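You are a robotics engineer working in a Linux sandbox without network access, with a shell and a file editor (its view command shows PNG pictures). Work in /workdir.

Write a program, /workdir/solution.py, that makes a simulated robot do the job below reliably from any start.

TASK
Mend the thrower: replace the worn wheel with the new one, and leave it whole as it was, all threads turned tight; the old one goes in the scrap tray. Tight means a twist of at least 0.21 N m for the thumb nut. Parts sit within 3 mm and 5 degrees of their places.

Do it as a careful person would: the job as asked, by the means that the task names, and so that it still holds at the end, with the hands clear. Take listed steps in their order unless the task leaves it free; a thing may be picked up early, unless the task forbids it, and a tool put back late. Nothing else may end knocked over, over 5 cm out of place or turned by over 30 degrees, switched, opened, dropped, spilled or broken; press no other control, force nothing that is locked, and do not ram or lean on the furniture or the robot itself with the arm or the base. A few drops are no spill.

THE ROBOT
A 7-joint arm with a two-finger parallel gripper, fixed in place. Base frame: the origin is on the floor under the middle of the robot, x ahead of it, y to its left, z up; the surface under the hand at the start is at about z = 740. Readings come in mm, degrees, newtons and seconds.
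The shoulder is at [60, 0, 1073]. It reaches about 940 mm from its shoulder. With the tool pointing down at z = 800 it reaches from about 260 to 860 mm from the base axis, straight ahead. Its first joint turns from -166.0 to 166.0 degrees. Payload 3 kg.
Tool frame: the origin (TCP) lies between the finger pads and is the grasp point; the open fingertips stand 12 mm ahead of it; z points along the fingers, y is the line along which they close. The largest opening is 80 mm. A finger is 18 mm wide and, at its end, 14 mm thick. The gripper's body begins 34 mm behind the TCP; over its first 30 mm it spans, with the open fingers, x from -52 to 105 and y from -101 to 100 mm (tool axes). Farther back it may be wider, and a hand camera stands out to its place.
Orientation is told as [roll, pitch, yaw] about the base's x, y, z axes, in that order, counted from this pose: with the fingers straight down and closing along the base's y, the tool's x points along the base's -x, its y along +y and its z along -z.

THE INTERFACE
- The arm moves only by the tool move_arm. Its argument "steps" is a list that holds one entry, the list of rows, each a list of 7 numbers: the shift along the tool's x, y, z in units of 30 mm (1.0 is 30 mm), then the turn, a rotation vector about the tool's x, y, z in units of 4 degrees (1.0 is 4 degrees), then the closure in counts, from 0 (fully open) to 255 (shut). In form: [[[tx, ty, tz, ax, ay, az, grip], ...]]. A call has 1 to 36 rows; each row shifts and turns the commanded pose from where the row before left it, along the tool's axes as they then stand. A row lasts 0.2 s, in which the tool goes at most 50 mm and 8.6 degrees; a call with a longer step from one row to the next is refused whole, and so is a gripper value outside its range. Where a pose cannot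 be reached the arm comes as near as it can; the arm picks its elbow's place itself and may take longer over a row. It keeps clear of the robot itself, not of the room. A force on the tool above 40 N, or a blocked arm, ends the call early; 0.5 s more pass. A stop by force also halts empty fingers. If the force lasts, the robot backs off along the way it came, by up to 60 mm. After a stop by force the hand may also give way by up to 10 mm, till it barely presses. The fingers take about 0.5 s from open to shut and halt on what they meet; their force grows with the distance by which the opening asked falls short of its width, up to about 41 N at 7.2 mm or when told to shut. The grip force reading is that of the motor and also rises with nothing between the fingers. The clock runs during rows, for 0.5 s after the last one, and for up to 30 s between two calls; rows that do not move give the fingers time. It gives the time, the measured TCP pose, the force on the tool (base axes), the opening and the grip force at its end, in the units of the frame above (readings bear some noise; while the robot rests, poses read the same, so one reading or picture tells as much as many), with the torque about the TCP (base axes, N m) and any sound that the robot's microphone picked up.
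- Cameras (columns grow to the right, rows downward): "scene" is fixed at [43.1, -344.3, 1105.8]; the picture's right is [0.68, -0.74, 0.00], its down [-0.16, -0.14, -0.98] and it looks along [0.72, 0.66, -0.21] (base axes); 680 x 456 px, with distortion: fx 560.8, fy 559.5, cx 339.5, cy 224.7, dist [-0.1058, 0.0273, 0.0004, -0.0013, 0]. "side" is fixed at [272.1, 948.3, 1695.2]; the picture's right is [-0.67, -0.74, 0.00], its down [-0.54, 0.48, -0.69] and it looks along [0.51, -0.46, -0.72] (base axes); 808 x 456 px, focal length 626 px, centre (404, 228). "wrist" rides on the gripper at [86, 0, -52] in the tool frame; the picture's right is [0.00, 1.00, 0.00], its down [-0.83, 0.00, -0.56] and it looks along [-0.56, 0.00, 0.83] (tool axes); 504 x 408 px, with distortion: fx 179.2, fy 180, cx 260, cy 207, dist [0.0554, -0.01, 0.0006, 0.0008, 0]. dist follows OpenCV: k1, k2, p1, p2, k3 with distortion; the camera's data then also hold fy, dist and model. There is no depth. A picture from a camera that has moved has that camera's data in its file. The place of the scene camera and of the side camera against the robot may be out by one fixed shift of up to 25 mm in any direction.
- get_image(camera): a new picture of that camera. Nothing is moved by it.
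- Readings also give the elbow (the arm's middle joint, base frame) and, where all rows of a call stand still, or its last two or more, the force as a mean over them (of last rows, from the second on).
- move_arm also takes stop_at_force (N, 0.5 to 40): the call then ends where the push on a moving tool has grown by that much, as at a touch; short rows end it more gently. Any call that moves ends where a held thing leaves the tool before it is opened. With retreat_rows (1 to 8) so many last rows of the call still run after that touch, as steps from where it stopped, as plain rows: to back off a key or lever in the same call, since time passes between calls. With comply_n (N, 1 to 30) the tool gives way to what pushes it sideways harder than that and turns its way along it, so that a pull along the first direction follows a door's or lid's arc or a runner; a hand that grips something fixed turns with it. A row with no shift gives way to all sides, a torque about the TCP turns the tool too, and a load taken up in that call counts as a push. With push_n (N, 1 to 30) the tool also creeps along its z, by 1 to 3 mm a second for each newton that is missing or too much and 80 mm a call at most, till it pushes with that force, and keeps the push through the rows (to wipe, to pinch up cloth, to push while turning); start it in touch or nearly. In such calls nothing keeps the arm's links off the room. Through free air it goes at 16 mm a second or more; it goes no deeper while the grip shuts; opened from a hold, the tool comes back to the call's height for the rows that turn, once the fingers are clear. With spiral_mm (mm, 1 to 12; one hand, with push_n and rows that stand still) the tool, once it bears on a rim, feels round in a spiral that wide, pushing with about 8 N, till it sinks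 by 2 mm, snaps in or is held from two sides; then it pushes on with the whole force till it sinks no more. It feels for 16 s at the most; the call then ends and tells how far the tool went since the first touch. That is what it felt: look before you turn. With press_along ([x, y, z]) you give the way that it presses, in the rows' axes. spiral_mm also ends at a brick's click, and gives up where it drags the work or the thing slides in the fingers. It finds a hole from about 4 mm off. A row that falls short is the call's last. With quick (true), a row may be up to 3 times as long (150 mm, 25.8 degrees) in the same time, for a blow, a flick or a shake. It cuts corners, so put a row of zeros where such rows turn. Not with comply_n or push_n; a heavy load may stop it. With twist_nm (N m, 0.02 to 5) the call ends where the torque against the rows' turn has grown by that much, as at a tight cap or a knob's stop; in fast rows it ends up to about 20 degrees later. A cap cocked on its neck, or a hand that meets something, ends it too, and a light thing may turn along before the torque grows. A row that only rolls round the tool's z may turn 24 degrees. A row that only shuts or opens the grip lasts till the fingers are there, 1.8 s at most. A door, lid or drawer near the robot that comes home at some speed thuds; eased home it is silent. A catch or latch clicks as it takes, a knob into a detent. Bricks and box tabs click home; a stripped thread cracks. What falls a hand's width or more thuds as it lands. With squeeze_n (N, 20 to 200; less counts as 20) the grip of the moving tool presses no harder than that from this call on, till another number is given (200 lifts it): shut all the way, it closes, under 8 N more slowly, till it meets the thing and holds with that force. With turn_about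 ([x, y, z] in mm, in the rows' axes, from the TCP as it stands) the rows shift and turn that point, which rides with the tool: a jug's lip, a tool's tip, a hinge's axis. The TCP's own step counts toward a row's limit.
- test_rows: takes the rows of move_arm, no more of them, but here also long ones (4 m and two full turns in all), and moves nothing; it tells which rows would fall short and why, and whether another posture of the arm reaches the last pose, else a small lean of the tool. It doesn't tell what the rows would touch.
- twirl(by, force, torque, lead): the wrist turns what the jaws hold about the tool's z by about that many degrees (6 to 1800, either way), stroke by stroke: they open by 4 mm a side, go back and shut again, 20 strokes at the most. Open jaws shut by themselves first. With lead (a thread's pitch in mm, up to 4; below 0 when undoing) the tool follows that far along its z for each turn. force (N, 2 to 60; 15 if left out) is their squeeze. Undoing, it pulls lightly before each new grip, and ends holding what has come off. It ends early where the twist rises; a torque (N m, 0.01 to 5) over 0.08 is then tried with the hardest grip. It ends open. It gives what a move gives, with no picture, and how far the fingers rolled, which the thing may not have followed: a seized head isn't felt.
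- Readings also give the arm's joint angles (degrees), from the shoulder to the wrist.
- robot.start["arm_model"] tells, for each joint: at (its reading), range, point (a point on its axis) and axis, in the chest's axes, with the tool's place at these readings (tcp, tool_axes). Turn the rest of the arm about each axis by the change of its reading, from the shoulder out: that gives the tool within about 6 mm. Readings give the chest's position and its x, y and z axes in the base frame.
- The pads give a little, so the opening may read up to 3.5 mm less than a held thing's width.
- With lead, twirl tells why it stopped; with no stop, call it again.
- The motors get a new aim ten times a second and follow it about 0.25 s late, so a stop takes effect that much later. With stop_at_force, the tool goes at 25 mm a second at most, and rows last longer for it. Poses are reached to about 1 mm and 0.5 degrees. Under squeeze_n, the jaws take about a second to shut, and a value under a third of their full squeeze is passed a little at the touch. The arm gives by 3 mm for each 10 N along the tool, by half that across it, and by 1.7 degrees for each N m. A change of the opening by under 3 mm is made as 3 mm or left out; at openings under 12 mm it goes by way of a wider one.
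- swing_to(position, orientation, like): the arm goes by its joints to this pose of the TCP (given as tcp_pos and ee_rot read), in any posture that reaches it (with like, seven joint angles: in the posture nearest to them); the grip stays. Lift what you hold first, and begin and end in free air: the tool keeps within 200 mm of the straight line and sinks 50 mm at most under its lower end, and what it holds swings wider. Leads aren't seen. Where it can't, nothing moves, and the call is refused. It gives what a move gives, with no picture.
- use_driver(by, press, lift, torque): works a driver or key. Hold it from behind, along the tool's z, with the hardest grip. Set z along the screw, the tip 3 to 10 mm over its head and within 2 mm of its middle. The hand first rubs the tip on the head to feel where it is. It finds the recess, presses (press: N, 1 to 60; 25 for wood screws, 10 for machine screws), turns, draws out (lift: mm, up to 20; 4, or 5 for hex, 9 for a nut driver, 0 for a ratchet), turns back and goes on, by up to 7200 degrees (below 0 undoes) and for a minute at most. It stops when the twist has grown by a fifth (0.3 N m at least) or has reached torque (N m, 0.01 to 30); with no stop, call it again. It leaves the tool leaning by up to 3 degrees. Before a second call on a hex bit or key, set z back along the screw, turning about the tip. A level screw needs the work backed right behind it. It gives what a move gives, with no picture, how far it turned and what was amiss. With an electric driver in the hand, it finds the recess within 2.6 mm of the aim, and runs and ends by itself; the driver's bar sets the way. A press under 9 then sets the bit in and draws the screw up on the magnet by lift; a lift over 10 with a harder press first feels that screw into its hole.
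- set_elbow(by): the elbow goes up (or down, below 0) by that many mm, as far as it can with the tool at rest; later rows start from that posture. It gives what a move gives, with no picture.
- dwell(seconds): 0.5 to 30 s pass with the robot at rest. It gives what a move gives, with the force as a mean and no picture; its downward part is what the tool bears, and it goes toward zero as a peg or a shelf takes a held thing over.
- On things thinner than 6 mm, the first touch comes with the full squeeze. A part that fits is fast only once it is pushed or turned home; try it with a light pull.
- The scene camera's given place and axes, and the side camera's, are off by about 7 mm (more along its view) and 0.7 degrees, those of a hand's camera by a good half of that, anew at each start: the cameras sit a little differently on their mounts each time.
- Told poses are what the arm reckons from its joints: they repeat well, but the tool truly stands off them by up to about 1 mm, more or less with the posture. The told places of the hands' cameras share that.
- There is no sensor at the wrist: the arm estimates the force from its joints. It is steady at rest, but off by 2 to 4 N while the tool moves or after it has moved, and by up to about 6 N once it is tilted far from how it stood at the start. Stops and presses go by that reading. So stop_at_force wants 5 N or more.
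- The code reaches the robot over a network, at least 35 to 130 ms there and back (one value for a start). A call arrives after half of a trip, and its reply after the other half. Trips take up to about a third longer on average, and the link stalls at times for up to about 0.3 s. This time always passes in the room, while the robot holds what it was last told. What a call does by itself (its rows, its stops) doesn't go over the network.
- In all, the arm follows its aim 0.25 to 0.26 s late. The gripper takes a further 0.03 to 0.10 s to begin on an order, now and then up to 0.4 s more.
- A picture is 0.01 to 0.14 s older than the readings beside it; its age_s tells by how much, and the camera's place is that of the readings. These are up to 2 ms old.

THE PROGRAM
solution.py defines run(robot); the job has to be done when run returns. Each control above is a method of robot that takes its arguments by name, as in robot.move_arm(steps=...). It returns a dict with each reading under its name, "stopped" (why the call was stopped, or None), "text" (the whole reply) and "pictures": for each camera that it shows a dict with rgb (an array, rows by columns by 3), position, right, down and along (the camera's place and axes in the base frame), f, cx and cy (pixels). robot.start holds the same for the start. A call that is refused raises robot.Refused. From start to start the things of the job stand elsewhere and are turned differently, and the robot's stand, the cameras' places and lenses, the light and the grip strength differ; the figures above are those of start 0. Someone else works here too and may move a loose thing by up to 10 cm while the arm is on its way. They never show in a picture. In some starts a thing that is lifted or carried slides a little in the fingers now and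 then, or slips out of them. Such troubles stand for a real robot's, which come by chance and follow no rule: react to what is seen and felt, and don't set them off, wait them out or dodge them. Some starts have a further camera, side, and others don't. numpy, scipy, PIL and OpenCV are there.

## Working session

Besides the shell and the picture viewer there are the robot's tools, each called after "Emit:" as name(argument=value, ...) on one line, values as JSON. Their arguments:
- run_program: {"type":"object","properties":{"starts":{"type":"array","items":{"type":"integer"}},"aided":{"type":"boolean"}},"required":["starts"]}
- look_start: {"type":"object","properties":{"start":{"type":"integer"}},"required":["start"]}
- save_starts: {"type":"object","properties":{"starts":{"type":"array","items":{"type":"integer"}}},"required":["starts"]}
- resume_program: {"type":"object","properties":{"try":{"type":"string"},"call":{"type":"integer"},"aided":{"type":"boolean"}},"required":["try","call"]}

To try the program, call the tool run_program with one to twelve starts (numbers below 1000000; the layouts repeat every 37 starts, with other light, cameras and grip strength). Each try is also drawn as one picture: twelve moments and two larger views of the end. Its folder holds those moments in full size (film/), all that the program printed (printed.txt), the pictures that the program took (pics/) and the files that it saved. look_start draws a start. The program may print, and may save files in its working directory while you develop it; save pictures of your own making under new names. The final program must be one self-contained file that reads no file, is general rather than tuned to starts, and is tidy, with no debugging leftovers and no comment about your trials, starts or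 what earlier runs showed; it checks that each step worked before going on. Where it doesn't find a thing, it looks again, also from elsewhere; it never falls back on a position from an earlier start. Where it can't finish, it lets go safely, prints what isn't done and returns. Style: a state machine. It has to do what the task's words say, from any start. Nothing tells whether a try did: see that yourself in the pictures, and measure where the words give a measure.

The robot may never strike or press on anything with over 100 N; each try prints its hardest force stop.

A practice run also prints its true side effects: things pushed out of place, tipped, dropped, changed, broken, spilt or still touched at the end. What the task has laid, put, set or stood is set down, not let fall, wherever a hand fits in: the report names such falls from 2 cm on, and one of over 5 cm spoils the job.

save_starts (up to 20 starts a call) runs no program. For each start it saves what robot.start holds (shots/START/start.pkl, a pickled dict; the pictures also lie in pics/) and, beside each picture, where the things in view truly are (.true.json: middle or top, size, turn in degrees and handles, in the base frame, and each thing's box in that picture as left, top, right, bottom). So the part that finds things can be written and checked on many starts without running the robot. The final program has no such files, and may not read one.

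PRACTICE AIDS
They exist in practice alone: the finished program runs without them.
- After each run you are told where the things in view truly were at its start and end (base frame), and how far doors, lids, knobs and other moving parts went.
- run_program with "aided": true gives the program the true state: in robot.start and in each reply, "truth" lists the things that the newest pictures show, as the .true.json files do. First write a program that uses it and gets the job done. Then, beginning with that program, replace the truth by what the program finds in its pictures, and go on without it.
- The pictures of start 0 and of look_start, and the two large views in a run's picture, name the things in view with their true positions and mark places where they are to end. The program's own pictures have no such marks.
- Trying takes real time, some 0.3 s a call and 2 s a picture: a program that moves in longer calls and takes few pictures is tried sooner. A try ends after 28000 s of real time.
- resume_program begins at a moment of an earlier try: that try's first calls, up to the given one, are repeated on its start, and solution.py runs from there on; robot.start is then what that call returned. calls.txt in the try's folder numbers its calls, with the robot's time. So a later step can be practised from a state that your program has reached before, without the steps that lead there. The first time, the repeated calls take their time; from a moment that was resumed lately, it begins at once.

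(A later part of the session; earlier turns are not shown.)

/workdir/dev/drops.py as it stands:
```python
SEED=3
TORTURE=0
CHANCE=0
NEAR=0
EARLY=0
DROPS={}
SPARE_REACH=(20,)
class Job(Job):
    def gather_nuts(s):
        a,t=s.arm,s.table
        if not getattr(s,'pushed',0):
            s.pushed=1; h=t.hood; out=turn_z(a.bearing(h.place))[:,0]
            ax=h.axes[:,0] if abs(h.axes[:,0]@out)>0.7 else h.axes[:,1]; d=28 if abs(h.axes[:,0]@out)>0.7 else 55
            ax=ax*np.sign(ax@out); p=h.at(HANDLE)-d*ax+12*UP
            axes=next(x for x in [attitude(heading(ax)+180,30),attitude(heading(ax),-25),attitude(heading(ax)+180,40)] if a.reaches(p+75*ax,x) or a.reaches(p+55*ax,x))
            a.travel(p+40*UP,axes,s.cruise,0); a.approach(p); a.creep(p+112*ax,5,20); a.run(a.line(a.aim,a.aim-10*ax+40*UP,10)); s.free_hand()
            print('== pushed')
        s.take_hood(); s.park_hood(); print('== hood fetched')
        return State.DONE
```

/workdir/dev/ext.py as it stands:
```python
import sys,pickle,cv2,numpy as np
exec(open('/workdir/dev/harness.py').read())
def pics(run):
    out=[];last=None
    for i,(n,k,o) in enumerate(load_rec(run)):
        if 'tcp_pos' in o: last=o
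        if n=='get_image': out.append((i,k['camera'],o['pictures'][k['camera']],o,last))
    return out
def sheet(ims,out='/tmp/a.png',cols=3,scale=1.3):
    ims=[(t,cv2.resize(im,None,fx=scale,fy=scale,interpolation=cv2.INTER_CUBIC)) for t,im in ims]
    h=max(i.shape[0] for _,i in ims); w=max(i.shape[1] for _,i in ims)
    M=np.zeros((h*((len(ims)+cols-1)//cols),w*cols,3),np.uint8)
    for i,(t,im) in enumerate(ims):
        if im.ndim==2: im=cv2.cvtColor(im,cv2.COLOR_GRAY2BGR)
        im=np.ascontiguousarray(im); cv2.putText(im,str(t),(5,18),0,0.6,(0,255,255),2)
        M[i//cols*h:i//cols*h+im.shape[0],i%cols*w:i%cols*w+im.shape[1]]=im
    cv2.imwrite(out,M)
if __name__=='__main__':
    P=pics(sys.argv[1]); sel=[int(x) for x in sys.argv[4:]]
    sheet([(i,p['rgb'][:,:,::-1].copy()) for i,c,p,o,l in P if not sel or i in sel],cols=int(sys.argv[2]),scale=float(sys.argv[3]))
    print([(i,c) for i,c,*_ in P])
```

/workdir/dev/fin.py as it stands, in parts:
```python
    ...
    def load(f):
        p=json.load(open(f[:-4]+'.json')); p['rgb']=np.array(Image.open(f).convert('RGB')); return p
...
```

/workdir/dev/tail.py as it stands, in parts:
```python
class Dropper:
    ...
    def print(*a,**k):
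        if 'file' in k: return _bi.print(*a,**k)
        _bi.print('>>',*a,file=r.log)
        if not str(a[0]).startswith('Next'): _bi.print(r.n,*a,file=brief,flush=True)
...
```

View /workdir/runs/037_start27/film.png

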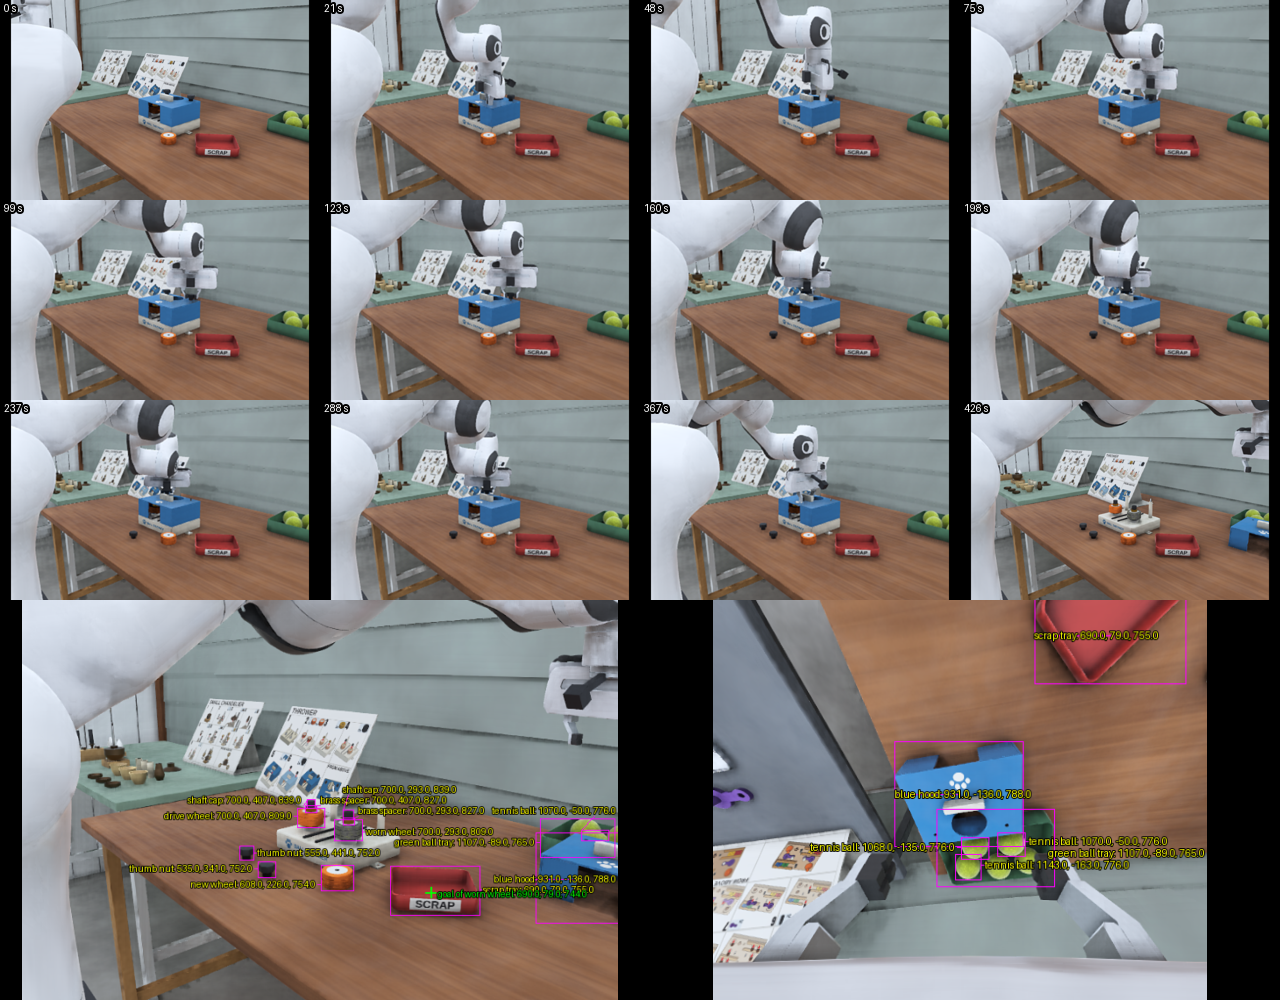

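```bash
cd /workdir; for s in 27 29; do echo == $s; ls runs/037_start$s; cat runs/037_start$s/brief.txt | cut -c1-200 | tail -30; done; cat dev/tail.py
```

```text
== 27
brief.txt
calls.txt
film
film.png
log.txt
pics
printed.txt
rec.pkl
solution.py
28 The new wheel is found somewhere else, tilted by 0 degrees.
121 == pushed
127 That did not work: the hood is out of reach.
129 That did not work: the hood is out of reach.
131 That did not work: the hood is out of reach.
133 Not done: have the thumb nuts at hand; tell which wheel is worn; pull the shaft cap off; take the spacer off; put the worn wheel in the scrap tray; fit the new wheel; put the spacer back; press th
133 thrower (array([725.71, 349.36, 855.9 ]), 0.16) mount [ 1.67  2.83 -1.75 -0.08  0.34 -0.27] clock [ 829. -121. 1020.] 133
== 29
brief.txt
calls.txt
film
film.png
log.txt
pics
printed.txt
rec.pkl
solution.py
27 The new wheel is upright on the table, with room round it, tilted by 0 degrees.
100 == pushed
133 == hood fetched
133 The thrower is mended.
133 thrower (array([477.77, 548.36, 855.7 ]), 44.91) mount [-2.19 -0.77 -2.48  0.11  0.03  0.03] clock [193. 742. 918.] 133
class Dropper:
    """dev only: lets held things go at random points of their way"""
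    def __init__(s,robot,start):
        s._r=robot; s.Refused=robot.Refused; s.start=robot.start; s.job=None
        s.rng=np.random.default_rng(start+SEED); s.plan=list(DROPS.get(start,[])); s.cur=None; s.count={}
    def __getattr__(s,n): return getattr(s._r,n)
    def move_arm(s,steps,**k):
        j=s.job; held=j.table and next((t for t in j.table.things if t.where is Where.HELD),None)
        name='hood' if j.hood_held else held.part.name.split()[-1 if 'wheel' not in held.part.name else 0] if held else None
        if name is None or j.arm.gap!=0: s.cur=None
        elif s.cur is None:
            s.count[name]=s.count.get(name,0)+1; s.cur=name
            s.left=next((p[2] for p in s.plan if p[0]==name and p[1]==s.count[name]),1e9)
            if s.rng.random()<CHANCE*(0.5 if name=='hood' else 1): s.left=s.rng.uniform(10,520)
            if s.count[name]==1 and name not in ('new',) and s.rng.random()<EARLY: s.left=s.rng.uniform(8,45)
        if s.cur and ('near',name) not in s.count and any(f.name=='slip_on' for f in _tb.extract_stack()):
            s.count['near',name]=1
            if s.rng.random()<NEAR: s.left=s.rng.uniform(2,32)
        if s.cur and 'push_n' not in k:
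            rows=steps[0]
            for i,row in enumerate(rows):
                s.left-=30*np.linalg.norm(row[:3])
                if s.left<0 and row[6]>254:
                    s.left=1e9; g=float(np.clip(255*(1-(j.arm.opening+7)/80),0,255))
                    part=rows[:i]+[r[:6]+[g] for r in rows[i:i+2]]+[[0]*6+[g]]*2
                    o=s._r.move_arm(steps=[part],**k); o=dict(s._r.move_arm(steps=[[[0]*6+[255]]]))
                    o['stopped']='stopped: the held thing left the tool; the commanded pose is now the measured one'
                    print('INJECTED',name,np.round(o['tcp_pos'])); return o
        return s._r.move_arm(steps=steps,**k)
def run(robot):
    global print
    import re as _re
    m=_re.search(r'start(\d+)',_os.getcwd()); robot=Dropper(robot,int(m.group(1)) if m else -1)
    r=Rec(robot,REPLAY,UPTO); global brief; brief=open('brief.txt','w')
    def print(*a,**k):
        if 'file' in k: return _bi.print(*a,**k)
        _bi.print('>>',*a,file=r.log)
        if not str(a[0]).startswith('Next'): _bi.print(r.n,*a,file=brief,flush=True)
    j=robot.job=Job(r)
    try: j.run()
    finally: print('thrower',j.table and (j.table.thrower.place.round(2),round(j.table.thrower.yaw,2)),'mount',j.mount.round(2),'clock',j.arm.pos.round(),r.n)
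if TORTURE:
    class Job(Job):
        def scrap_wheel(s):
            rng=s.robot._r.rng; T=s.table.thrower
            for i in range(TORTURE):
                thing=[s.cap,s.nuts[0],s.spacer,s.cap,s.nuts[1],s.new_wheel,s.cap,s.nuts[0],s.spacer][(i+int(T.place[0]+T.place[1])//25)%9]
                print(f'== cycle {i} {thing.part.name}')
                if thing.where is Where.HELD or thing.where is Where.LOST: continue
                try:
                    s.pick_up(thing); a=s.arm; p0=a.aim.copy(); goal=p0+rng.uniform(0,1.05)*(T.place-p0)+rng.normal(0,25,3)
                    a.travel(at_height(goal,s.cruise),attitude(a.bearing(goal)+rng.uniform(-40,120),rng.choice([0,rng.uniform(0,30)])),s.cruise)
                    v=turn_z(rng.uniform(0,360))@(rng.uniform(0,20),0,0); g=a.opening+8
                    a.run([(a.aim+v*k,a.aim_axes,0 if k<2 else g) for k in (1,2,3,4)]); a.set_gap(0)
                except Trouble as e: print('before the drop:',e)
                n0=s.robot.n
                for k in range(3):
                    try:
                        s.recover(); s.put_aside(thing); break
                    except Trouble as e: print('trouble:',e)
                tr=[t for t in s.robot.get_image(camera='wrist').get('truth',[]) if t['name'].split()[-1]==thing.part.name.split()[-1] and apart(t['centre'],thing.pose.place)<15]
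                print('== result',thing.where.name,s.robot.n-n0,'calls',[(t['centre'],t['tilt']) for t in tr])
                if thing.where is not Where.PARKED: s.table.things.remove(thing); thing.where=Where.LOST
            return State.DONE
```

```bash
cd /workdir/dev; printf 'SEED=3\nTORTURE=0\nCHANCE=0\nNEAR=0\nEARLY=0\nDROPS={}\n' > drops.py; mkdir -p v5; cp p1_arm.py p2_parts.py p3_vision.py p4_table.py p5_job.py v5/; ./build.sh final; cp ../solution.py v5/solution.py; wc ../solution.py; python -m pyflakes ../solution.py 2>&1 | head; grep -n "open(\|truth\|pickle" ../solution.py
```

```text
 1982 11077 96700 ../solution.py
python3.13: No module named pyflakes
```

Emit:
run_program(starts=[224,228,229,235,238,240,243,244,248,249,251,257])

```text
start 224: the program ran to its end; ended at 787 s after 322 calls; force stops 0; side effects: none; picture: runs/038_start224/film.png
truly, at the start (base frame, mm): new wheel middle [624.0, 135.0, 754.0], turned 54.0 degrees; brass spacer middle [600.0, 343.0, 827.0], turned -90.0 degrees; blue hood middle [625.0, 400.0, 831.0], turned -90.0 degrees; thumb nut middle [681.0, 472.0, 867.0], turned -90.0 degrees; thumb nut middle [681.0, 328.0, 867.0], turned -90.0 degrees; worn wheel middle [600.0, 343.0, 809.0], turned -90.0 degrees; thrower scrap top [715.0, -20.0, 744.0], turned -90.0 degrees
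truly, at the end (base frame, mm): new wheel middle [600.0, 342.0, 809.0], turned -90.0 degrees; brass spacer middle [601.0, 343.0, 827.0], turned -100.0 degrees; blue hood middle [626.0, 399.0, 831.0], turned -90.0 degrees; thumb nut middle [681.0, 472.0, 867.0], turned -153.0 degrees; thumb nut middle [681.0, 328.0, 867.0], turned 64.0 degrees; worn wheel middle [712.0, -23.0, 758.0], turned -90.0 degrees; thrower scrap top [715.0, -20.0, 744.0], turned -90.0 degrees; ball thrower leaflet middle [882.0, 721.0, 873.0], turned -95.0 degrees
Next: find the thrower, the new wheel and the scrap tray.
The new wheel is upright on the table, with room round it, tilted by 0 degrees.
Next: undo the thumb nuts.
Next: lift the hood off.
Next: have the thumb nuts at hand.
Next: tell which wheel is worn.
Next: pull the shaft cap off.
Next: take the spacer off.
Next: put the worn wheel in the scrap tray.
Next: fit the new wheel.
Next: put the spacer back.
Next: press the shaft cap on.
Another look is needed: the hand does not hold the shaft cap.
The shaft cap is upright on the table, with room round it, tilted by 0 degrees.
Next: put the hood back.
Next: turn the thumb nuts tight.
A thumb nut is tight at 0.42 N m.
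A thumb nut is tight at 0.59 N m.
Next: check the finished work.
The thrower is mended.

start 228: the program ran to its end; ended at 1040 s after 375 calls; force stops 0; side effects: none; picture: runs/038_start228/film.png
truly, at the start (base frame, mm): drive wheel middle [700.0, 457.0, 809.0], turned -90.0 degrees; new wheel middle [783.0, 194.0, 754.0], turned 90.0 degrees; blue hood middle [725.0, 400.0, 831.0], turned -90.0 degrees; thumb nut middle [781.0, 472.0, 867.0], turned -90.0 degrees; thumb nut middle [781.0, 328.0, 867.0], turned -90.0 degrees; thrower scrap top [657.0, 150.0, 744.0], turned -80.0 degrees; scrap tray middle [657.0, 150.0, 755.0], turned -80.0 degrees
truly, at the end (base frame, mm): drive wheel middle [700.0, 457.0, 809.0], turned -90.0 degrees; new wheel middle [700.0, 342.0, 809.0], turned 33.0 degrees; blue hood middle [726.0, 401.0, 831.0], turned -90.0 degrees; thumb nut middle [781.0, 472.0, 867.0], turned -60.0 degrees; thumb nut middle [781.0, 328.0, 867.0], turned 154.0 degrees; worn wheel middle [657.0, 149.0, 758.0], turned -81.0 degrees; thrower scrap top [658.0, 150.0, 744.0], turned -80.0 degrees; scrap tray middle [658.0, 150.0, 755.0], turned -80.0 degrees
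Next: find the thrower, the new wheel and the scrap tray.
The new wheel is upright on the table, with room round it, tilted by 0 degrees.
Next: undo the thumb nuts.
Next: lift the hood off.
Next: have the thumb nuts at hand.
Next: tell which wheel is worn.
Next: pull the shaft cap off.
Next: take the spacer off.
Next: put the worn wheel in the scrap tray.
Next: fit the new wheel.
Next: put the spacer back.
Next: press the shaft cap on.
Next: put the hood back.
Next: turn the thumb nuts tight.
A thumb nut is tight at 0.40 N m.
A thumb nut is tight at 0.42 N m.
Next: check the finished work.
The thrower is mended.

start 229: the program ran to its end; ended at 1039 s after 373 calls; force stops 0; side effects: none; picture: runs/038_start229/film.png
truly, at the start (base frame, mm): drive wheel middle [650.0, 457.0, 809.0], turned -90.0 degrees; brass spacer middle [650.0, 457.0, 827.0], turned -90.0 degrees; new wheel middle [613.0, 61.0, 754.0], turned -126.0 degrees; blue hood middle [675.0, 400.0, 831.0], turned -90.0 degrees; thumb nut middle [731.0, 472.0, 867.0], turned -90.0 degrees; thumb nut middle [731.0, 328.0, 867.0], turned -90.0 degrees; worn wheel middle [650.0, 343.0, 809.0], turned -90.0 degrees; thrower scrap top [765.0, 202.0, 744.0], turned -167.0 degrees
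truly, at the end (base frame, mm): drive wheel middle [650.0, 457.0, 809.0], turned -90.0 degrees; brass spacer middle [650.0, 457.0, 827.0], turned -90.0 degrees; new wheel middle [650.0, 343.0, 809.0], turned -90.0 degrees; blue hood middle [676.0, 400.0, 831.0], turned -90.0 degrees; thumb nut middle [731.0, 472.0, 867.0], turned -81.0 degrees; thumb nut middle [731.0, 328.0, 867.0], turned 60.0 degrees; worn wheel middle [765.0, 201.0, 758.0], turned -130.0 degrees; thrower scrap top [766.0, 202.0, 744.0], turned -167.0 degrees; scrap tray middle [766.0, 202.0, 755.0], turned -167.0 degrees; ball thrower leaflet middle [963.0, 716.0, 873.0], turned -88.0 degrees
Next: find the thrower, the new wheel and the scrap tray.
The new wheel is upright on the table, with room round it, tilted by 0 degrees.
Next: undo the thumb nuts.
Next: lift the hood off.
Next: have the thumb nuts at hand.
Next: tell which wheel is worn.
Next: pull the shaft cap off.
Next: take the spacer off.
Next: put the worn wheel in the scrap tray.
Next: fit the new wheel.
That did not work: the new wheel has slid in the fingers.
Next: fit the new wheel.
That did not work: the arm was stopped in row 1: the held thing left the tool.
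Next: fit the new wheel.
The new wheel is upright on the table, with room round it, tilted by 0 degrees.
Next: put the spacer back.
Next: press the shaft cap on.
Next: put the hood back.
Next: turn the thumb nuts tight.
A thumb nut is tight at 0.67 N m.
A thumb nut is tight at 0.54 N m.
Next: check the finished work.
The thrower is mended.

start 235: the program ran to its end; ended at 724 s after 300 calls; force stops 0; side effects: none; picture: runs/038_start235/film.png
truly, at the start (base frame, mm): drive wheel middle [650.0, 357.0, 809.0], turned -90.0 degrees; new wheel middle [570.0, 31.0, 754.0], turned -121.0 degrees; blue hood middle [675.0, 300.0, 831.0], turned -90.0 degrees; thumb nut middle [731.0, 372.0, 867.0], turned -90.0 degrees; thumb nut middle [731.0, 228.0, 867.0], turned -90.0 degrees; worn wheel middle [650.0, 243.0, 809.0], turned -90.0 degrees; thrower scrap top [765.0, -120.0, 744.0], turned -90.0 degrees
truly, at the end (base frame, mm): drive wheel middle [650.0, 357.0, 809.0], turned -90.0 degrees; new wheel middle [650.0, 242.0, 809.0], turned -89.0 degrees; blue hood middle [676.0, 299.0, 831.0], turned -90.0 degrees; thumb nut middle [731.0, 372.0, 867.0], turned -106.0 degrees; thumb nut middle [731.0, 228.0, 867.0], turned 66.0 degrees; worn wheel middle [764.0, -123.0, 758.0], turned -90.0 degrees; thrower scrap top [765.0, -120.0, 744.0], turned -90.0 degrees; ball thrower leaflet middle [1002.0, 562.0, 873.0], turned -87.0 degrees
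Next: find the thrower, the new wheel and the scrap tray.
The new wheel is upright on the table, with room round it, tilted by 0 degrees.
Next: undo the thumb nuts.
Next: lift the hood off.
Next: have the thumb nuts at hand.
Next: tell which wheel is worn.
Next: pull the shaft cap off.
Next: take the spacer off.
Next: put the worn wheel in the scrap tray.
Next: fit the new wheel.
Next: put the spacer back.
Next: press the shaft cap on.
Next: put the hood back.
Next: turn the thumb nuts tight.
A thumb nut is tight at 0.61 N m.
A thumb nut is tight at 0.67 N m.
Next: check the finished work.
The thrower is mended.

start 238: the program ran to its end; ended at 728 s after 302 calls; force stops 0; side effects: none; picture: runs/038_start238/film.png
truly, at the start (base frame, mm): new wheel middle [745.0, 24.0, 754.0], turned -140.0 degrees; blue hood middle [625.0, 300.0, 831.0], turned -90.0 degrees; thumb nut middle [681.0, 372.0, 867.0], turned -90.0 degrees; thumb nut middle [681.0, 228.0, 867.0], turned -90.0 degrees; thrower scrap top [715.0, -120.0, 744.0], turned -90.0 degrees
truly, at the end (base frame, mm): new wheel middle [600.0, 242.0, 809.0], turned -150.0 degrees; blue hood middle [625.0, 300.0, 831.0], turned -90.0 degrees; thumb nut middle [681.0, 372.0, 867.0], turned -161.0 degrees; thumb nut middle [681.0, 228.0, 867.0], turned 63.0 degrees; worn wheel middle [715.0, -122.0, 758.0], turned -90.0 degrees; thrower scrap top [715.0, -120.0, 744.0], turned -90.0 degrees; ball thrower leaflet middle [884.0, 681.0, 873.0], turned -87.0 degrees
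Next: find the thrower, the new wheel and the scrap tray.
The new wheel is upright on the table, with room round it, tilted by 0 degrees.
Next: undo the thumb nuts.
Next: lift the hood off.
Next: have the thumb nuts at hand.
Next: tell which wheel is worn.
Next: pull the shaft cap off.
Next: take the spacer off.
Next: put the worn wheel in the scrap tray.
Next: fit the new wheel.
Next: put the spacer back.
Next: press the shaft cap on.
Next: put the hood back.
Next: turn the thumb nuts tight.
A thumb nut is tight at 0.69 N m.
A thumb nut is tight at 0.66 N m.
Next: check the finished work.
The thrower is mended.

start 240: the program ran to its end; ended at 781 s after 313 calls; force stops 0; side effects: none; picture: runs/038_start240/film.png
truly, at the start (base frame, mm): new wheel middle [712.0, 131.0, 754.0], turned 27.0 degrees; blue hood middle [625.0, 300.0, 831.0], turned -90.0 degrees; thumb nut middle [681.0, 372.0, 867.0], turned -90.0 degrees; thumb nut middle [681.0, 228.0, 867.0], turned -90.0 degrees; worn wheel middle [600.0, 243.0, 809.0], turned -90.0 degrees; thrower scrap top [584.0, -38.0, 744.0], turned 146.0 degrees
truly, at the end (base frame, mm): new wheel middle [600.0, 242.0, 809.0], turned 92.0 degrees; blue hood middle [625.0, 301.0, 831.0], turned -90.0 degrees; thumb nut middle [681.0, 372.0, 867.0], turned -138.0 degrees; thumb nut middle [681.0, 228.0, 867.0], turned 54.0 degrees; worn wheel middle [585.0, -38.0, 758.0], turned -70.0 degrees; thrower scrap top [584.0, -38.0, 744.0], turned 146.0 degrees; ball thrower leaflet middle [942.0, 581.0, 873.0], turned -102.0 degrees; scrap tray middle [584.0, -38.0, 755.0], turned 146.0 degrees
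Next: find the thrower, the new wheel and the scrap tray.
The new wheel is upright on the table, with room round it, tilted by 0 degrees.
Next: undo the thumb nuts.
Next: lift the hood off.
Next: have the thumb nuts at hand.
Next: tell which wheel is worn.
Next: pull the shaft cap off.
Next: take the spacer off.
Next: put the worn wheel in the scrap tray.
Next: fit the new wheel.
Next: put the spacer back.
Next: press the shaft cap on.
Next: put the hood back.
That did not work: the hand does not hold the hood.
Next: put the hood back.
Next: turn the thumb nuts tight.
A thumb nut is tight at 0.59 N m.
A thumb nut is tight at 0.65 N m.
Next: check the finished work.
The thrower is mended.

start 243: the program ran to its end; ended at 982 s after 348 calls; force stops 0; side effects: none; picture: runs/038_start243/film.png
truly, at the start (base frame, mm): drive wheel middle [700.0, 357.0, 809.0], turned -90.0 degrees; new wheel middle [647.0, 74.0, 754.0], turned -74.0 degrees; blue hood middle [725.0, 300.0, 831.0], turned -90.0 degrees; thumb nut middle [781.0, 372.0, 867.0], turned -90.0 degrees; thumb nut middle [781.0, 228.0, 867.0], turned -90.0 degrees; worn wheel middle [700.0, 243.0, 809.0], turned -90.0 degrees; thrower scrap top [826.0, 84.0, 744.0], turned -177.0 degrees
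truly, at the end (base frame, mm): drive wheel middle [700.0, 357.0, 809.0], turned -90.0 degrees; new wheel middle [700.0, 243.0, 809.0], turned -89.0 degrees; blue hood middle [725.0, 299.0, 831.0], turned -90.0 degrees; thumb nut middle [781.0, 372.0, 867.0], turned -106.0 degrees; thumb nut middle [781.0, 228.0, 867.0], turned 73.0 degrees; worn wheel middle [824.0, 83.0, 758.0], turned -30.0 degrees; thrower scrap top [826.0, 84.0, 744.0], turned -177.0 degrees; scrap tray middle [826.0, 84.0, 755.0], turned -177.0 degrees; ball thrower leaflet middle [969.0, 678.0, 873.0], turned -95.0 degrees
Next: find the thrower, the new wheel and the scrap tray.
The new wheel is upright on the table, with room round it, tilted by 0 degrees.
Next: undo the thumb nuts.
Next: lift the hood off.
Next: have the thumb nuts at hand.
Next: tell which wheel is worn.
Next: pull the shaft cap off.
Next: take the spacer off.
Next: put the worn wheel in the scrap tray.
Next: fit the new wheel.
Next: put the spacer back.
Next: press the shaft cap on.
Next: put the hood back.
Next: turn the thumb nuts tight.
A thumb nut is tight at 0.43 N m.
A thumb nut is tight at 0.39 N m.
Next: check the finished work.
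The thrower is mended.

start 244: the program ran to its end; ended at 730 s after 300 calls; force stops 0; side effects: none; picture: runs/038_start244/film.png
truly, at the start (base frame, mm): drive wheel middle [600.0, 457.0, 809.0], turned -90.0 degrees; new wheel middle [567.0, 146.0, 754.0], turned -166.0 degrees; blue hood middle [625.0, 400.0, 831.0], turned -90.0 degrees; thumb nut middle [681.0, 472.0, 867.0], turned -90.0 degrees; thumb nut middle [681.0, 328.0, 867.0], turned -90.0 degrees; thrower scrap top [733.0, 199.0, 744.0], turned -151.0 degrees
truly, at the end (base frame, mm): new wheel middle [600.0, 343.0, 809.0], turned 150.0 degrees; blue hood middle [626.0, 400.0, 831.0], turned -90.0 degrees; thumb nut middle [681.0, 472.0, 867.0], turned -139.0 degrees; thumb nut middle [681.0, 328.0, 867.0], turned 59.0 degrees; worn wheel middle [733.0, 199.0, 758.0], turned -120.0 degrees; thrower scrap top [733.0, 199.0, 744.0], turned -151.0 degrees; scrap tray middle [733.0, 199.0, 755.0], turned -151.0 degrees; ball thrower leaflet middle [918.0, 638.0, 873.0], turned -94.0 degrees
Next: find the thrower, the new wheel and the scrap tray.
The new wheel is upright on the table, with room round it, tilted by 0 degrees.
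Next: undo the thumb nuts.
Next: lift the hood off.
Next: have the thumb nuts at hand.
Next: tell which wheel is worn.
Next: pull the shaft cap off.
Next: take the spacer off.
Next: put the worn wheel in the scrap tray.
Next: fit the new wheel.
Next: put the spacer back.
Next: press the shaft cap on.
Next: put the hood back.
Next: turn the thumb nuts tight.
A thumb nut is tight at 0.53 N m.
A thumb nut is tight at 0.42 N m.
Next: check the finished work.
The thrower is mended.

start 248: the program ran to its end; ended at 774 s after 318 calls; force stops 0; side effects: none; picture: runs/038_start248/film.png
truly, at the start (base frame, mm): new wheel middle [651.0, 83.0, 754.0], turned -130.0 degrees; brass spacer middle [600.0, 243.0, 827.0], turned -90.0 degrees; blue hood middle [625.0, 300.0, 831.0], turned -90.0 degrees; thumb nut middle [681.0, 372.0, 867.0], turned -90.0 degrees; thumb nut middle [681.0, 228.0, 867.0], turned -90.0 degrees; worn wheel middle [600.0, 243.0, 809.0], turned -90.0 degrees; thrower scrap top [715.0, -120.0, 744.0], turned -90.0 degrees; scrap tray middle [715.0, -120.0, 755.0], turned -90.0 degrees
truly, at the end (base frame, mm): new wheel middle [600.0, 243.0, 809.0], turned -92.0 degrees; brass spacer middle [600.0, 243.0, 827.0], turned -99.0 degrees; blue hood middle [625.0, 301.0, 831.0], turned -90.0 degrees; thumb nut middle [681.0, 372.0, 867.0], turned 115.0 degrees; thumb nut middle [681.0, 228.0, 867.0], turned 67.0 degrees; worn wheel middle [715.0, -121.0, 758.0], turned -90.0 degrees; thrower scrap top [715.0, -120.0, 744.0], turned -90.0 degrees; ball thrower leaflet middle [960.0, 589.0, 873.0], turned -77.0 degrees
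Next: find the thrower, the new wheel and the scrap tray.
The new wheel is upright on the table, with room round it, tilted by 0 degrees.
Next: undo the thumb nuts.
Next: lift the hood off.
Next: have the thumb nuts at hand.
Next: tell which wheel is worn.
Next: pull the shaft cap off.
Next: take the spacer off.
Next: put the worn wheel in the scrap tray.
Next: fit the new wheel.
Next: put the spacer back.
Next: press the shaft cap on.
Next: put the hood back.
Next: turn the thumb nuts tight.
A thumb nut is tight at 0.65 N m.
Another look is needed: the hand does not hold the thumb nut.
The thumb nut is upright on the table, with room round it, tilted by 0 degrees.
A thumb nut is tight at 0.67 N m.
Next: check the finished work.
The thrower is mended.

start 249: the program ran to its end; ended at 998 s after 347 calls; force stops 0; side effects: none; picture: runs/038_start249/film.png
truly, at the start (base frame, mm): drive wheel middle [700.0, 407.0, 809.0], turned -90.0 degrees; new wheel middle [608.0, 226.0, 754.0], turned -91.0 degrees; brass spacer middle [700.0, 293.0, 827.0], turned -90.0 degrees; blue hood middle [725.0, 350.0, 831.0], turned -90.0 degrees; thumb nut middle [781.0, 422.0, 867.0], turned -90.0 degrees; thumb nut middle [781.0, 278.0, 867.0], turned -90.0 degrees; worn wheel middle [700.0, 293.0, 809.0], turned -90.0 degrees; thrower scrap top [690.0, 79.0, 744.0], turned -49.0 degrees
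truly, at the end (base frame, mm): new wheel middle [700.0, 293.0, 809.0], turned -91.0 degrees; brass spacer middle [700.0, 292.0, 827.0], turned -101.0 degrees; blue hood middle [726.0, 349.0, 831.0], turned -90.0 degrees; thumb nut middle [781.0, 422.0, 867.0], turned -21.0 degrees; thumb nut middle [781.0, 278.0, 867.0], turned 39.0 degrees; worn wheel middle [691.0, 81.0, 758.0], turned -49.0 degrees; thrower scrap top [691.0, 79.0, 744.0], turned -49.0 degrees; scrap tray middle [691.0, 79.0, 755.0], turned -49.0 degrees
Next: find the thrower, the new wheel and the scrap tray.
The new wheel is found somewhere else, tilted by 0 degrees.
Next: undo the thumb nuts.
Next: lift the hood off.
Next: have the thumb nuts at hand.
Next: tell which wheel is worn.
Next: pull the shaft cap off.
Next: take the spacer off.
Next: put the worn wheel in the scrap tray.
Next: fit the new wheel.
Next: put the spacer back.
Next: press the shaft cap on.
Next: put the hood back.
Next: turn the thumb nuts tight.
A thumb nut is tight at 0.46 N m.
A thumb nut is tight at 0.55 N m.
Next: check the finished work.
The thrower is mended.

start 251: the program ran to its end; ended at 722 s after 300 calls; force stops 0; side effects: none; picture: runs/038_start251/film.png
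truly, at the start (base frame, mm): new wheel middle [692.0, 271.0, 754.0], turned -137.0 degrees; blue hood middle [477.0, 548.0, 831.0], turned -45.0 degrees; thumb nut middle [466.0, 639.0, 867.0], turned -45.0 degrees; thumb nut middle [568.0, 537.0, 867.0], turned -45.0 degrees; thrower scrap top [682.0, 466.0, 744.0], turned 122.0 degrees
truly, at the end (base frame, mm): new wheel middle [500.0, 490.0, 809.0], turned -104.0 degrees; blue hood middle [477.0, 549.0, 831.0], turned -45.0 degrees; thumb nut middle [466.0, 639.0, 867.0], turned -97.0 degrees; thumb nut middle [568.0, 537.0, 867.0], turned 100.0 degrees; worn wheel middle [682.0, 466.0, 758.0], turned -60.0 degrees; thrower scrap top [683.0, 467.0, 744.0], turned 122.0 degrees; scrap tray middle [683.0, 467.0, 755.0], turned 122.0 degrees
Next: find the thrower, the new wheel and the scrap tray.
The new wheel is upright on the table, with room round it, tilted by 0 degrees.
Next: undo the thumb nuts.
Next: lift the hood off.
Next: have the thumb nuts at hand.
Next: tell which wheel is worn.
Next: pull the shaft cap off.
Next: take the spacer off.
Next: put the worn wheel in the scrap tray.
Next: fit the new wheel.
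Next: put the spacer back.
Next: press the shaft cap on.
Next: put the hood back.
Next: turn the thumb nuts tight.
A thumb nut is tight at 0.59 N m.
A thumb nut is tight at 0.51 N m.
Next: check the finished work.
The thrower is mended.

start 257: the program ran to its end; ended at 735 s after 301 calls; force stops 0; side effects: none; picture: runs/038_start257/film.png
truly, at the start (base frame, mm): drive wheel middle [650.0, 407.0, 809.0], turned -90.0 degrees; new wheel middle [611.0, 91.0, 754.0], turned -95.0 degrees; blue hood middle [675.0, 350.0, 831.0], turned -90.0 degrees; thumb nut middle [731.0, 422.0, 867.0], turned -90.0 degrees; thumb nut middle [731.0, 278.0, 867.0], turned -90.0 degrees; thrower scrap top [780.0, 153.0, 744.0], turned -106.0 degrees
truly, at the end (base frame, mm): new wheel middle [650.0, 293.0, 809.0], turned -90.0 degrees; blue hood middle [676.0, 350.0, 831.0], turned -90.0 degrees; thumb nut middle [731.0, 422.0, 867.0], turned -94.0 degrees; thumb nut middle [731.0, 278.0, 867.0], turned 56.0 degrees; worn wheel middle [780.0, 153.0, 758.0], turned -70.0 degrees; thrower scrap top [780.0, 153.0, 744.0], turned -106.0 degrees; scrap tray middle [780.0, 153.0, 755.0], turned -106.0 degrees; ball thrower leaflet middle [980.0, 600.0, 873.0], turned -88.0 degrees
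Next: find the thrower, the new wheel and the scrap tray.
The new wheel is upright on the table, with room round it, tilted by 0 degrees.
Next: undo the thumb nuts.
Next: lift the hood off.
Next: have the thumb nuts at hand.
Next: tell which wheel is worn.
Next: pull the shaft cap off.
Next: take the spacer off.
Next: put the worn wheel in the scrap tray.
Next: fit the new wheel.
Next: put the spacer back.
Next: press the shaft cap on.
Next: put the hood back.
Next: turn the thumb nuts tight.
A thumb nut is tight at 0.66 N m.
A thumb nut is tight at 0.48 N m.
Next: check the finished work.
The thrower is mended.
```

```bash
cd /workdir/dev; cmp ../solution.py v5/solution.py && echo same; cat fin.py; python fin.py 038; ls -la /tmp/a.png
```

```text
same
# fin.py NNN : for each try, the last clear view of the rebuilt stack, the last view of the tray and of the closed thrower
import sys,glob,json,re,numpy as np,cv2
from PIL import Image,ImageDraw
G={'__name__':'builtins'}; exec(open('core_solution.py').read(),G)
tiles=[]
for d in sorted(glob.glob(f'../runs/{sys.argv[1]}_*')):
    fs=sorted(glob.glob(d+'/pics/*_wrist.png'),key=lambda f:int(f.split('/')[-1].split('_')[0]))
    def load(f):
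        p=json.load(open(f[:-4]+'.json')); p['rgb']=np.array(Image.open(f).convert('RGB')); return p
    wood=G['wood_hue'](load(fs[0]))
    last=G['View'](load(fs[-1]),wood); spot=G['blue_spot'](last,855); hood=G['match_hood'](last,G['at_height'](spot,855))
    print(d,hood.place.round(),round(hood.yaw)); best=None
    for f in fs[::-1]:
        v=G['View'](load(f),wood); c=hood.at((-25,-57,-32)); px=v.project(c)
        if 30<px[0]<474 and 30<px[1]<300 and v.share((G['ORANGE'],G['BRASS']),c+G['ring'](24))>0.3: best=(f,v,px,np.linalg.norm(v.camera.place-c)); break
    if best is None: print('no view'); continue
    f,v,px,dist=best; r=max(14,int(180*60/dist)); x,y=px.astype(int)
    a=Image.open(f).convert('RGB').crop((x-r,y-r,x+r,y+r)).resize((200,200),Image.BICUBIC)
    row=Image.new('RGB',(200+2*247,200)); row.paste(a,(0,0))
    for i,g in enumerate(fs[-2:]): row.paste(Image.open(g).convert('RGB').resize((247,200)),(200+247*i,0))
    ImageDraw.Draw(row).text((3,3),d.split('start')[-1]+' pic '+f.split('/')[-1][:3],fill=(255,255,0)); tiles.append(row)
W,H=tiles[0].size; im=Image.new('RGB',(2*W,H*((len(tiles)+1)//2)))
for i,t in enumerate(tiles): im.paste(t,(W*(i%2),H*(i//2)))
im.save('/tmp/a.png')
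../runs/038_start224 [620. 399. 855.] 0
../runs/038_start228 [730. 398. 855.] 0
../runs/038_start229 [672. 398. 855.] 0
../runs/038_start235 [674. 300. 855.] 0
../runs/038_start238 [629. 295. 855.] -4
../runs/038_start240 [627. 304. 855.] 0
../runs/038_start243 [724. 302. 855.] 0
../runs/038_start244 [630. 397. 855.] 0
../runs/038_start248 [629. 304. 855.] 0
../runs/038_start249 [729. 352. 855.] 0
../runs/038_start251 [475. 549. 855.] 44
../runs/038_start257 [673. 354. 855.] 0
-rw-r--r-- 1 agent agent 2257890 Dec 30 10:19 /tmp/a.png
```

View /tmp/a.png

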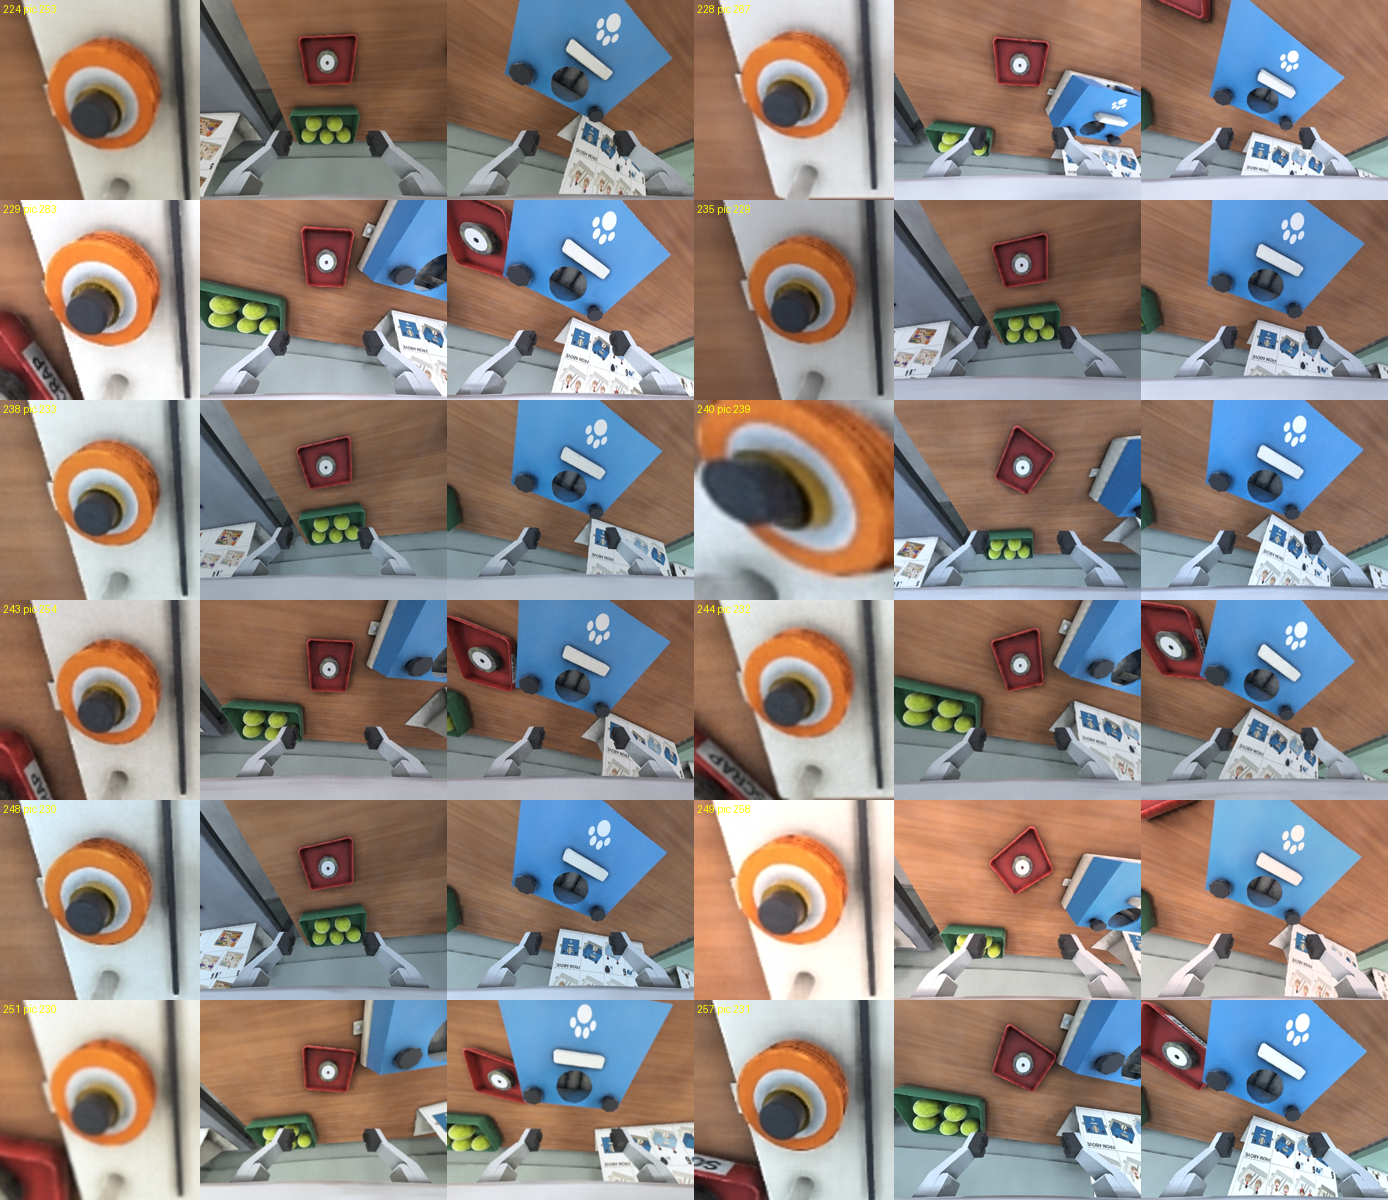

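View /workdir/runs/038_start229/film.png

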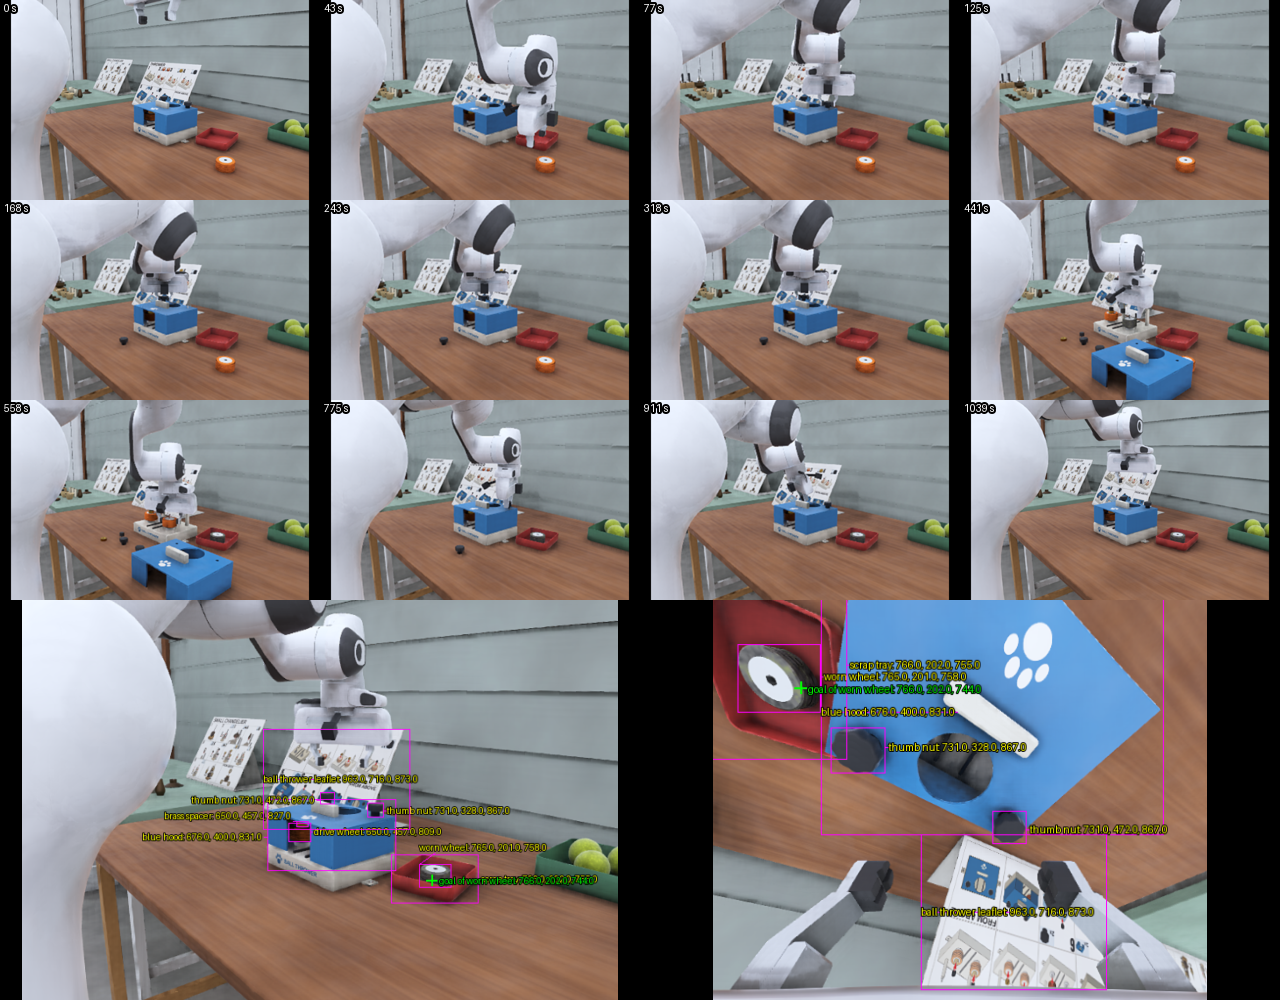

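```bash
cd /workdir/runs; head -c 900 038_start229/calls.txt; echo; echo ...; grep -n -i "left the tool\|thud" 038_start*/calls.txt | cut -c1-330; echo; ls 038_start229; ls 038_start229/pics | tail -5; cat ../dev/pick.py
```

```text
1 3.2 s move_arm
2 3.2 s get_image
3 6.5 s move_arm
4 6.5 s get_image
5 9.9 s move_arm
6 10.0 s get_image
7 13.6 s move_arm
8 13.7 s get_image
9 15.1 s move_arm
10 17.0 s move_arm
11 20.3 s move_arm
12 21.5 s move_arm
13 26.6 s move_arm
14 26.7 s get_image
15 28.0 s move_arm
16 28.1 s get_image
17 29.2 s move_arm
18 29.2 s get_image
19 31.0 s move_arm
20 34.9 s move_arm
21 35.0 s get_image
22 38.6 s move_arm
23 42.6 s move_arm
24 42.7 s get_image
25 49.6 s move_arm
26 53.5 s move_arm
27 53.6 s get_image
28 61.5 s move_arm
29 62.4 s move_arm
30 64.6 s move_arm
31 65.6 s move_arm
32 69.3 s move_arm
33 77.4 s move_arm
34 85.3 s move_arm
35 93.2 s move_arm
36 101.2 s move_arm
37 109.1 s move_arm
38 117.1 s move_arm
39 125.1 s move_arm
40 125.8 s move_arm
41 126.6 s move_arm
42 127.9 s move_arm
43 134.8 s move_arm
44 138.6 s move_arm
45 138.6 s get_image
46 141.7 s move_arm
47 144.5 s move_ar
...

calls.txt
film
film.png
pics
printed.txt
solution.py
352_wrist.png
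422_wrist.json
422_wrist.png
424_wrist.json
424_wrist.png
import sys
from ext import *
# pick.py cols scale RUN:call,call ...
ims=[]
for a in sys.argv[3:]:
    run,cs=a.split(':'); P={i:p for i,c,p,o,l in pics(run)}
    for c in cs.split(','): ims.append((run[4:]+' '+c,P[int(c)]['rgb'][:,:,::-1].copy()))
sheet(ims,cols=int(sys.argv[1]),scale=float(sys.argv[2]))
```

```bash
cd /workdir/runs; for s in 224 229 240 248; do echo "== $s"; ls 038_start$s/pics | grep png | sed 's/_wrist.png//' | tr '\n' ' '; echo; done
```

```text
== 224
000_scene.png 000_side.png 000 002 005 007 010 018 020 022 026 030 034 062 069 092 099 101 104 109 113 119 122 132 138 148 155 164 171 175 182 196 213 220 224 227 230 234 253 255 260 263 265 268 272 275 321 366 368 
== 229
000_scene.png 000_side.png 000 002 005 007 010 018 020 022 026 030 034 062 069 119 125 127 130 135 139 145 147 157 163 173 179 188 196 199 206 210 216 219 222 226 229 235 247 264 283 285 290 293 296 299 303 306 352 422 424 
== 240
000_scene.png 000_side.png 000 002 005 007 010 018 020 022 026 030 034 062 069 092 099 101 106 112 115 122 124 134 141 151 157 166 174 177 184 196 212 229 231 239 241 243 248 250 253 256 260 263 309 354 359 
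== 248
000_scene.png 000_side.png 000 002 005 007 010 018 020 022 026 030 034 062 069 092 099 101 106 112 116 122 124 134 141 151 157 166 174 177 184 197 214 230 233 238 241 243 246 251 254 301 307 310 313 317 320 362 364 
```

```bash
cd /workdir/dev; cat > /tmp/m.py <<'E'
from PIL import Image,ImageDraw
rows={229:[199,206,210,216,219,222],224:[213,220,224,227,230,234],240:[231,239,241,243,248,250],248:[301,307,310,313,317,320]}
W,H=280,227
im=Image.new('RGB',(6*W,len(rows)*H))
for r,(s,cs) in enumerate(rows.items()):
    for c,n in enumerate(cs):
        t=Image.open(f'/workdir/runs/038_start{s}/pics/{n:03d}_wrist.png').convert('RGB').resize((W,H),Image.LANCZOS)
        ImageDraw.Draw(t).text((3,3),f'{s} pic {n}',fill=(255,255,0)); im.paste(t,(c*W,r*H))
im.save('/tmp/b.png')
E
python /tmp/m.py; python - <<'E'
import json
for s,cs in {229:[196,199,206,210,216],240:[231,239,241,243,248,250]}.items():
    for n in cs:
        p=json.load(open(f'/workdir/runs/038_start{s}/pics/{n:03d}_wrist.json')); print(s,n,[round(v) for v in p['position']])
E
grep -h -i "hardest\|force" ../runs/038_start*/printed.txt | head
```

```text
229 196 [710, 185, 1013]
229 199 [699, 63, 880]
229 206 [564, 344, 938]
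229 210 [399, 574, 907]
229 216 [452, 545, 1013]
240 231 [410, 358, 968]
240 239 [377, 400, 1132]
240 241 [374, 486, 1072]
240 243 [385, 455, 970]
240 248 [387, 454, 1026]
240 250 [609, 213, 1028]
```

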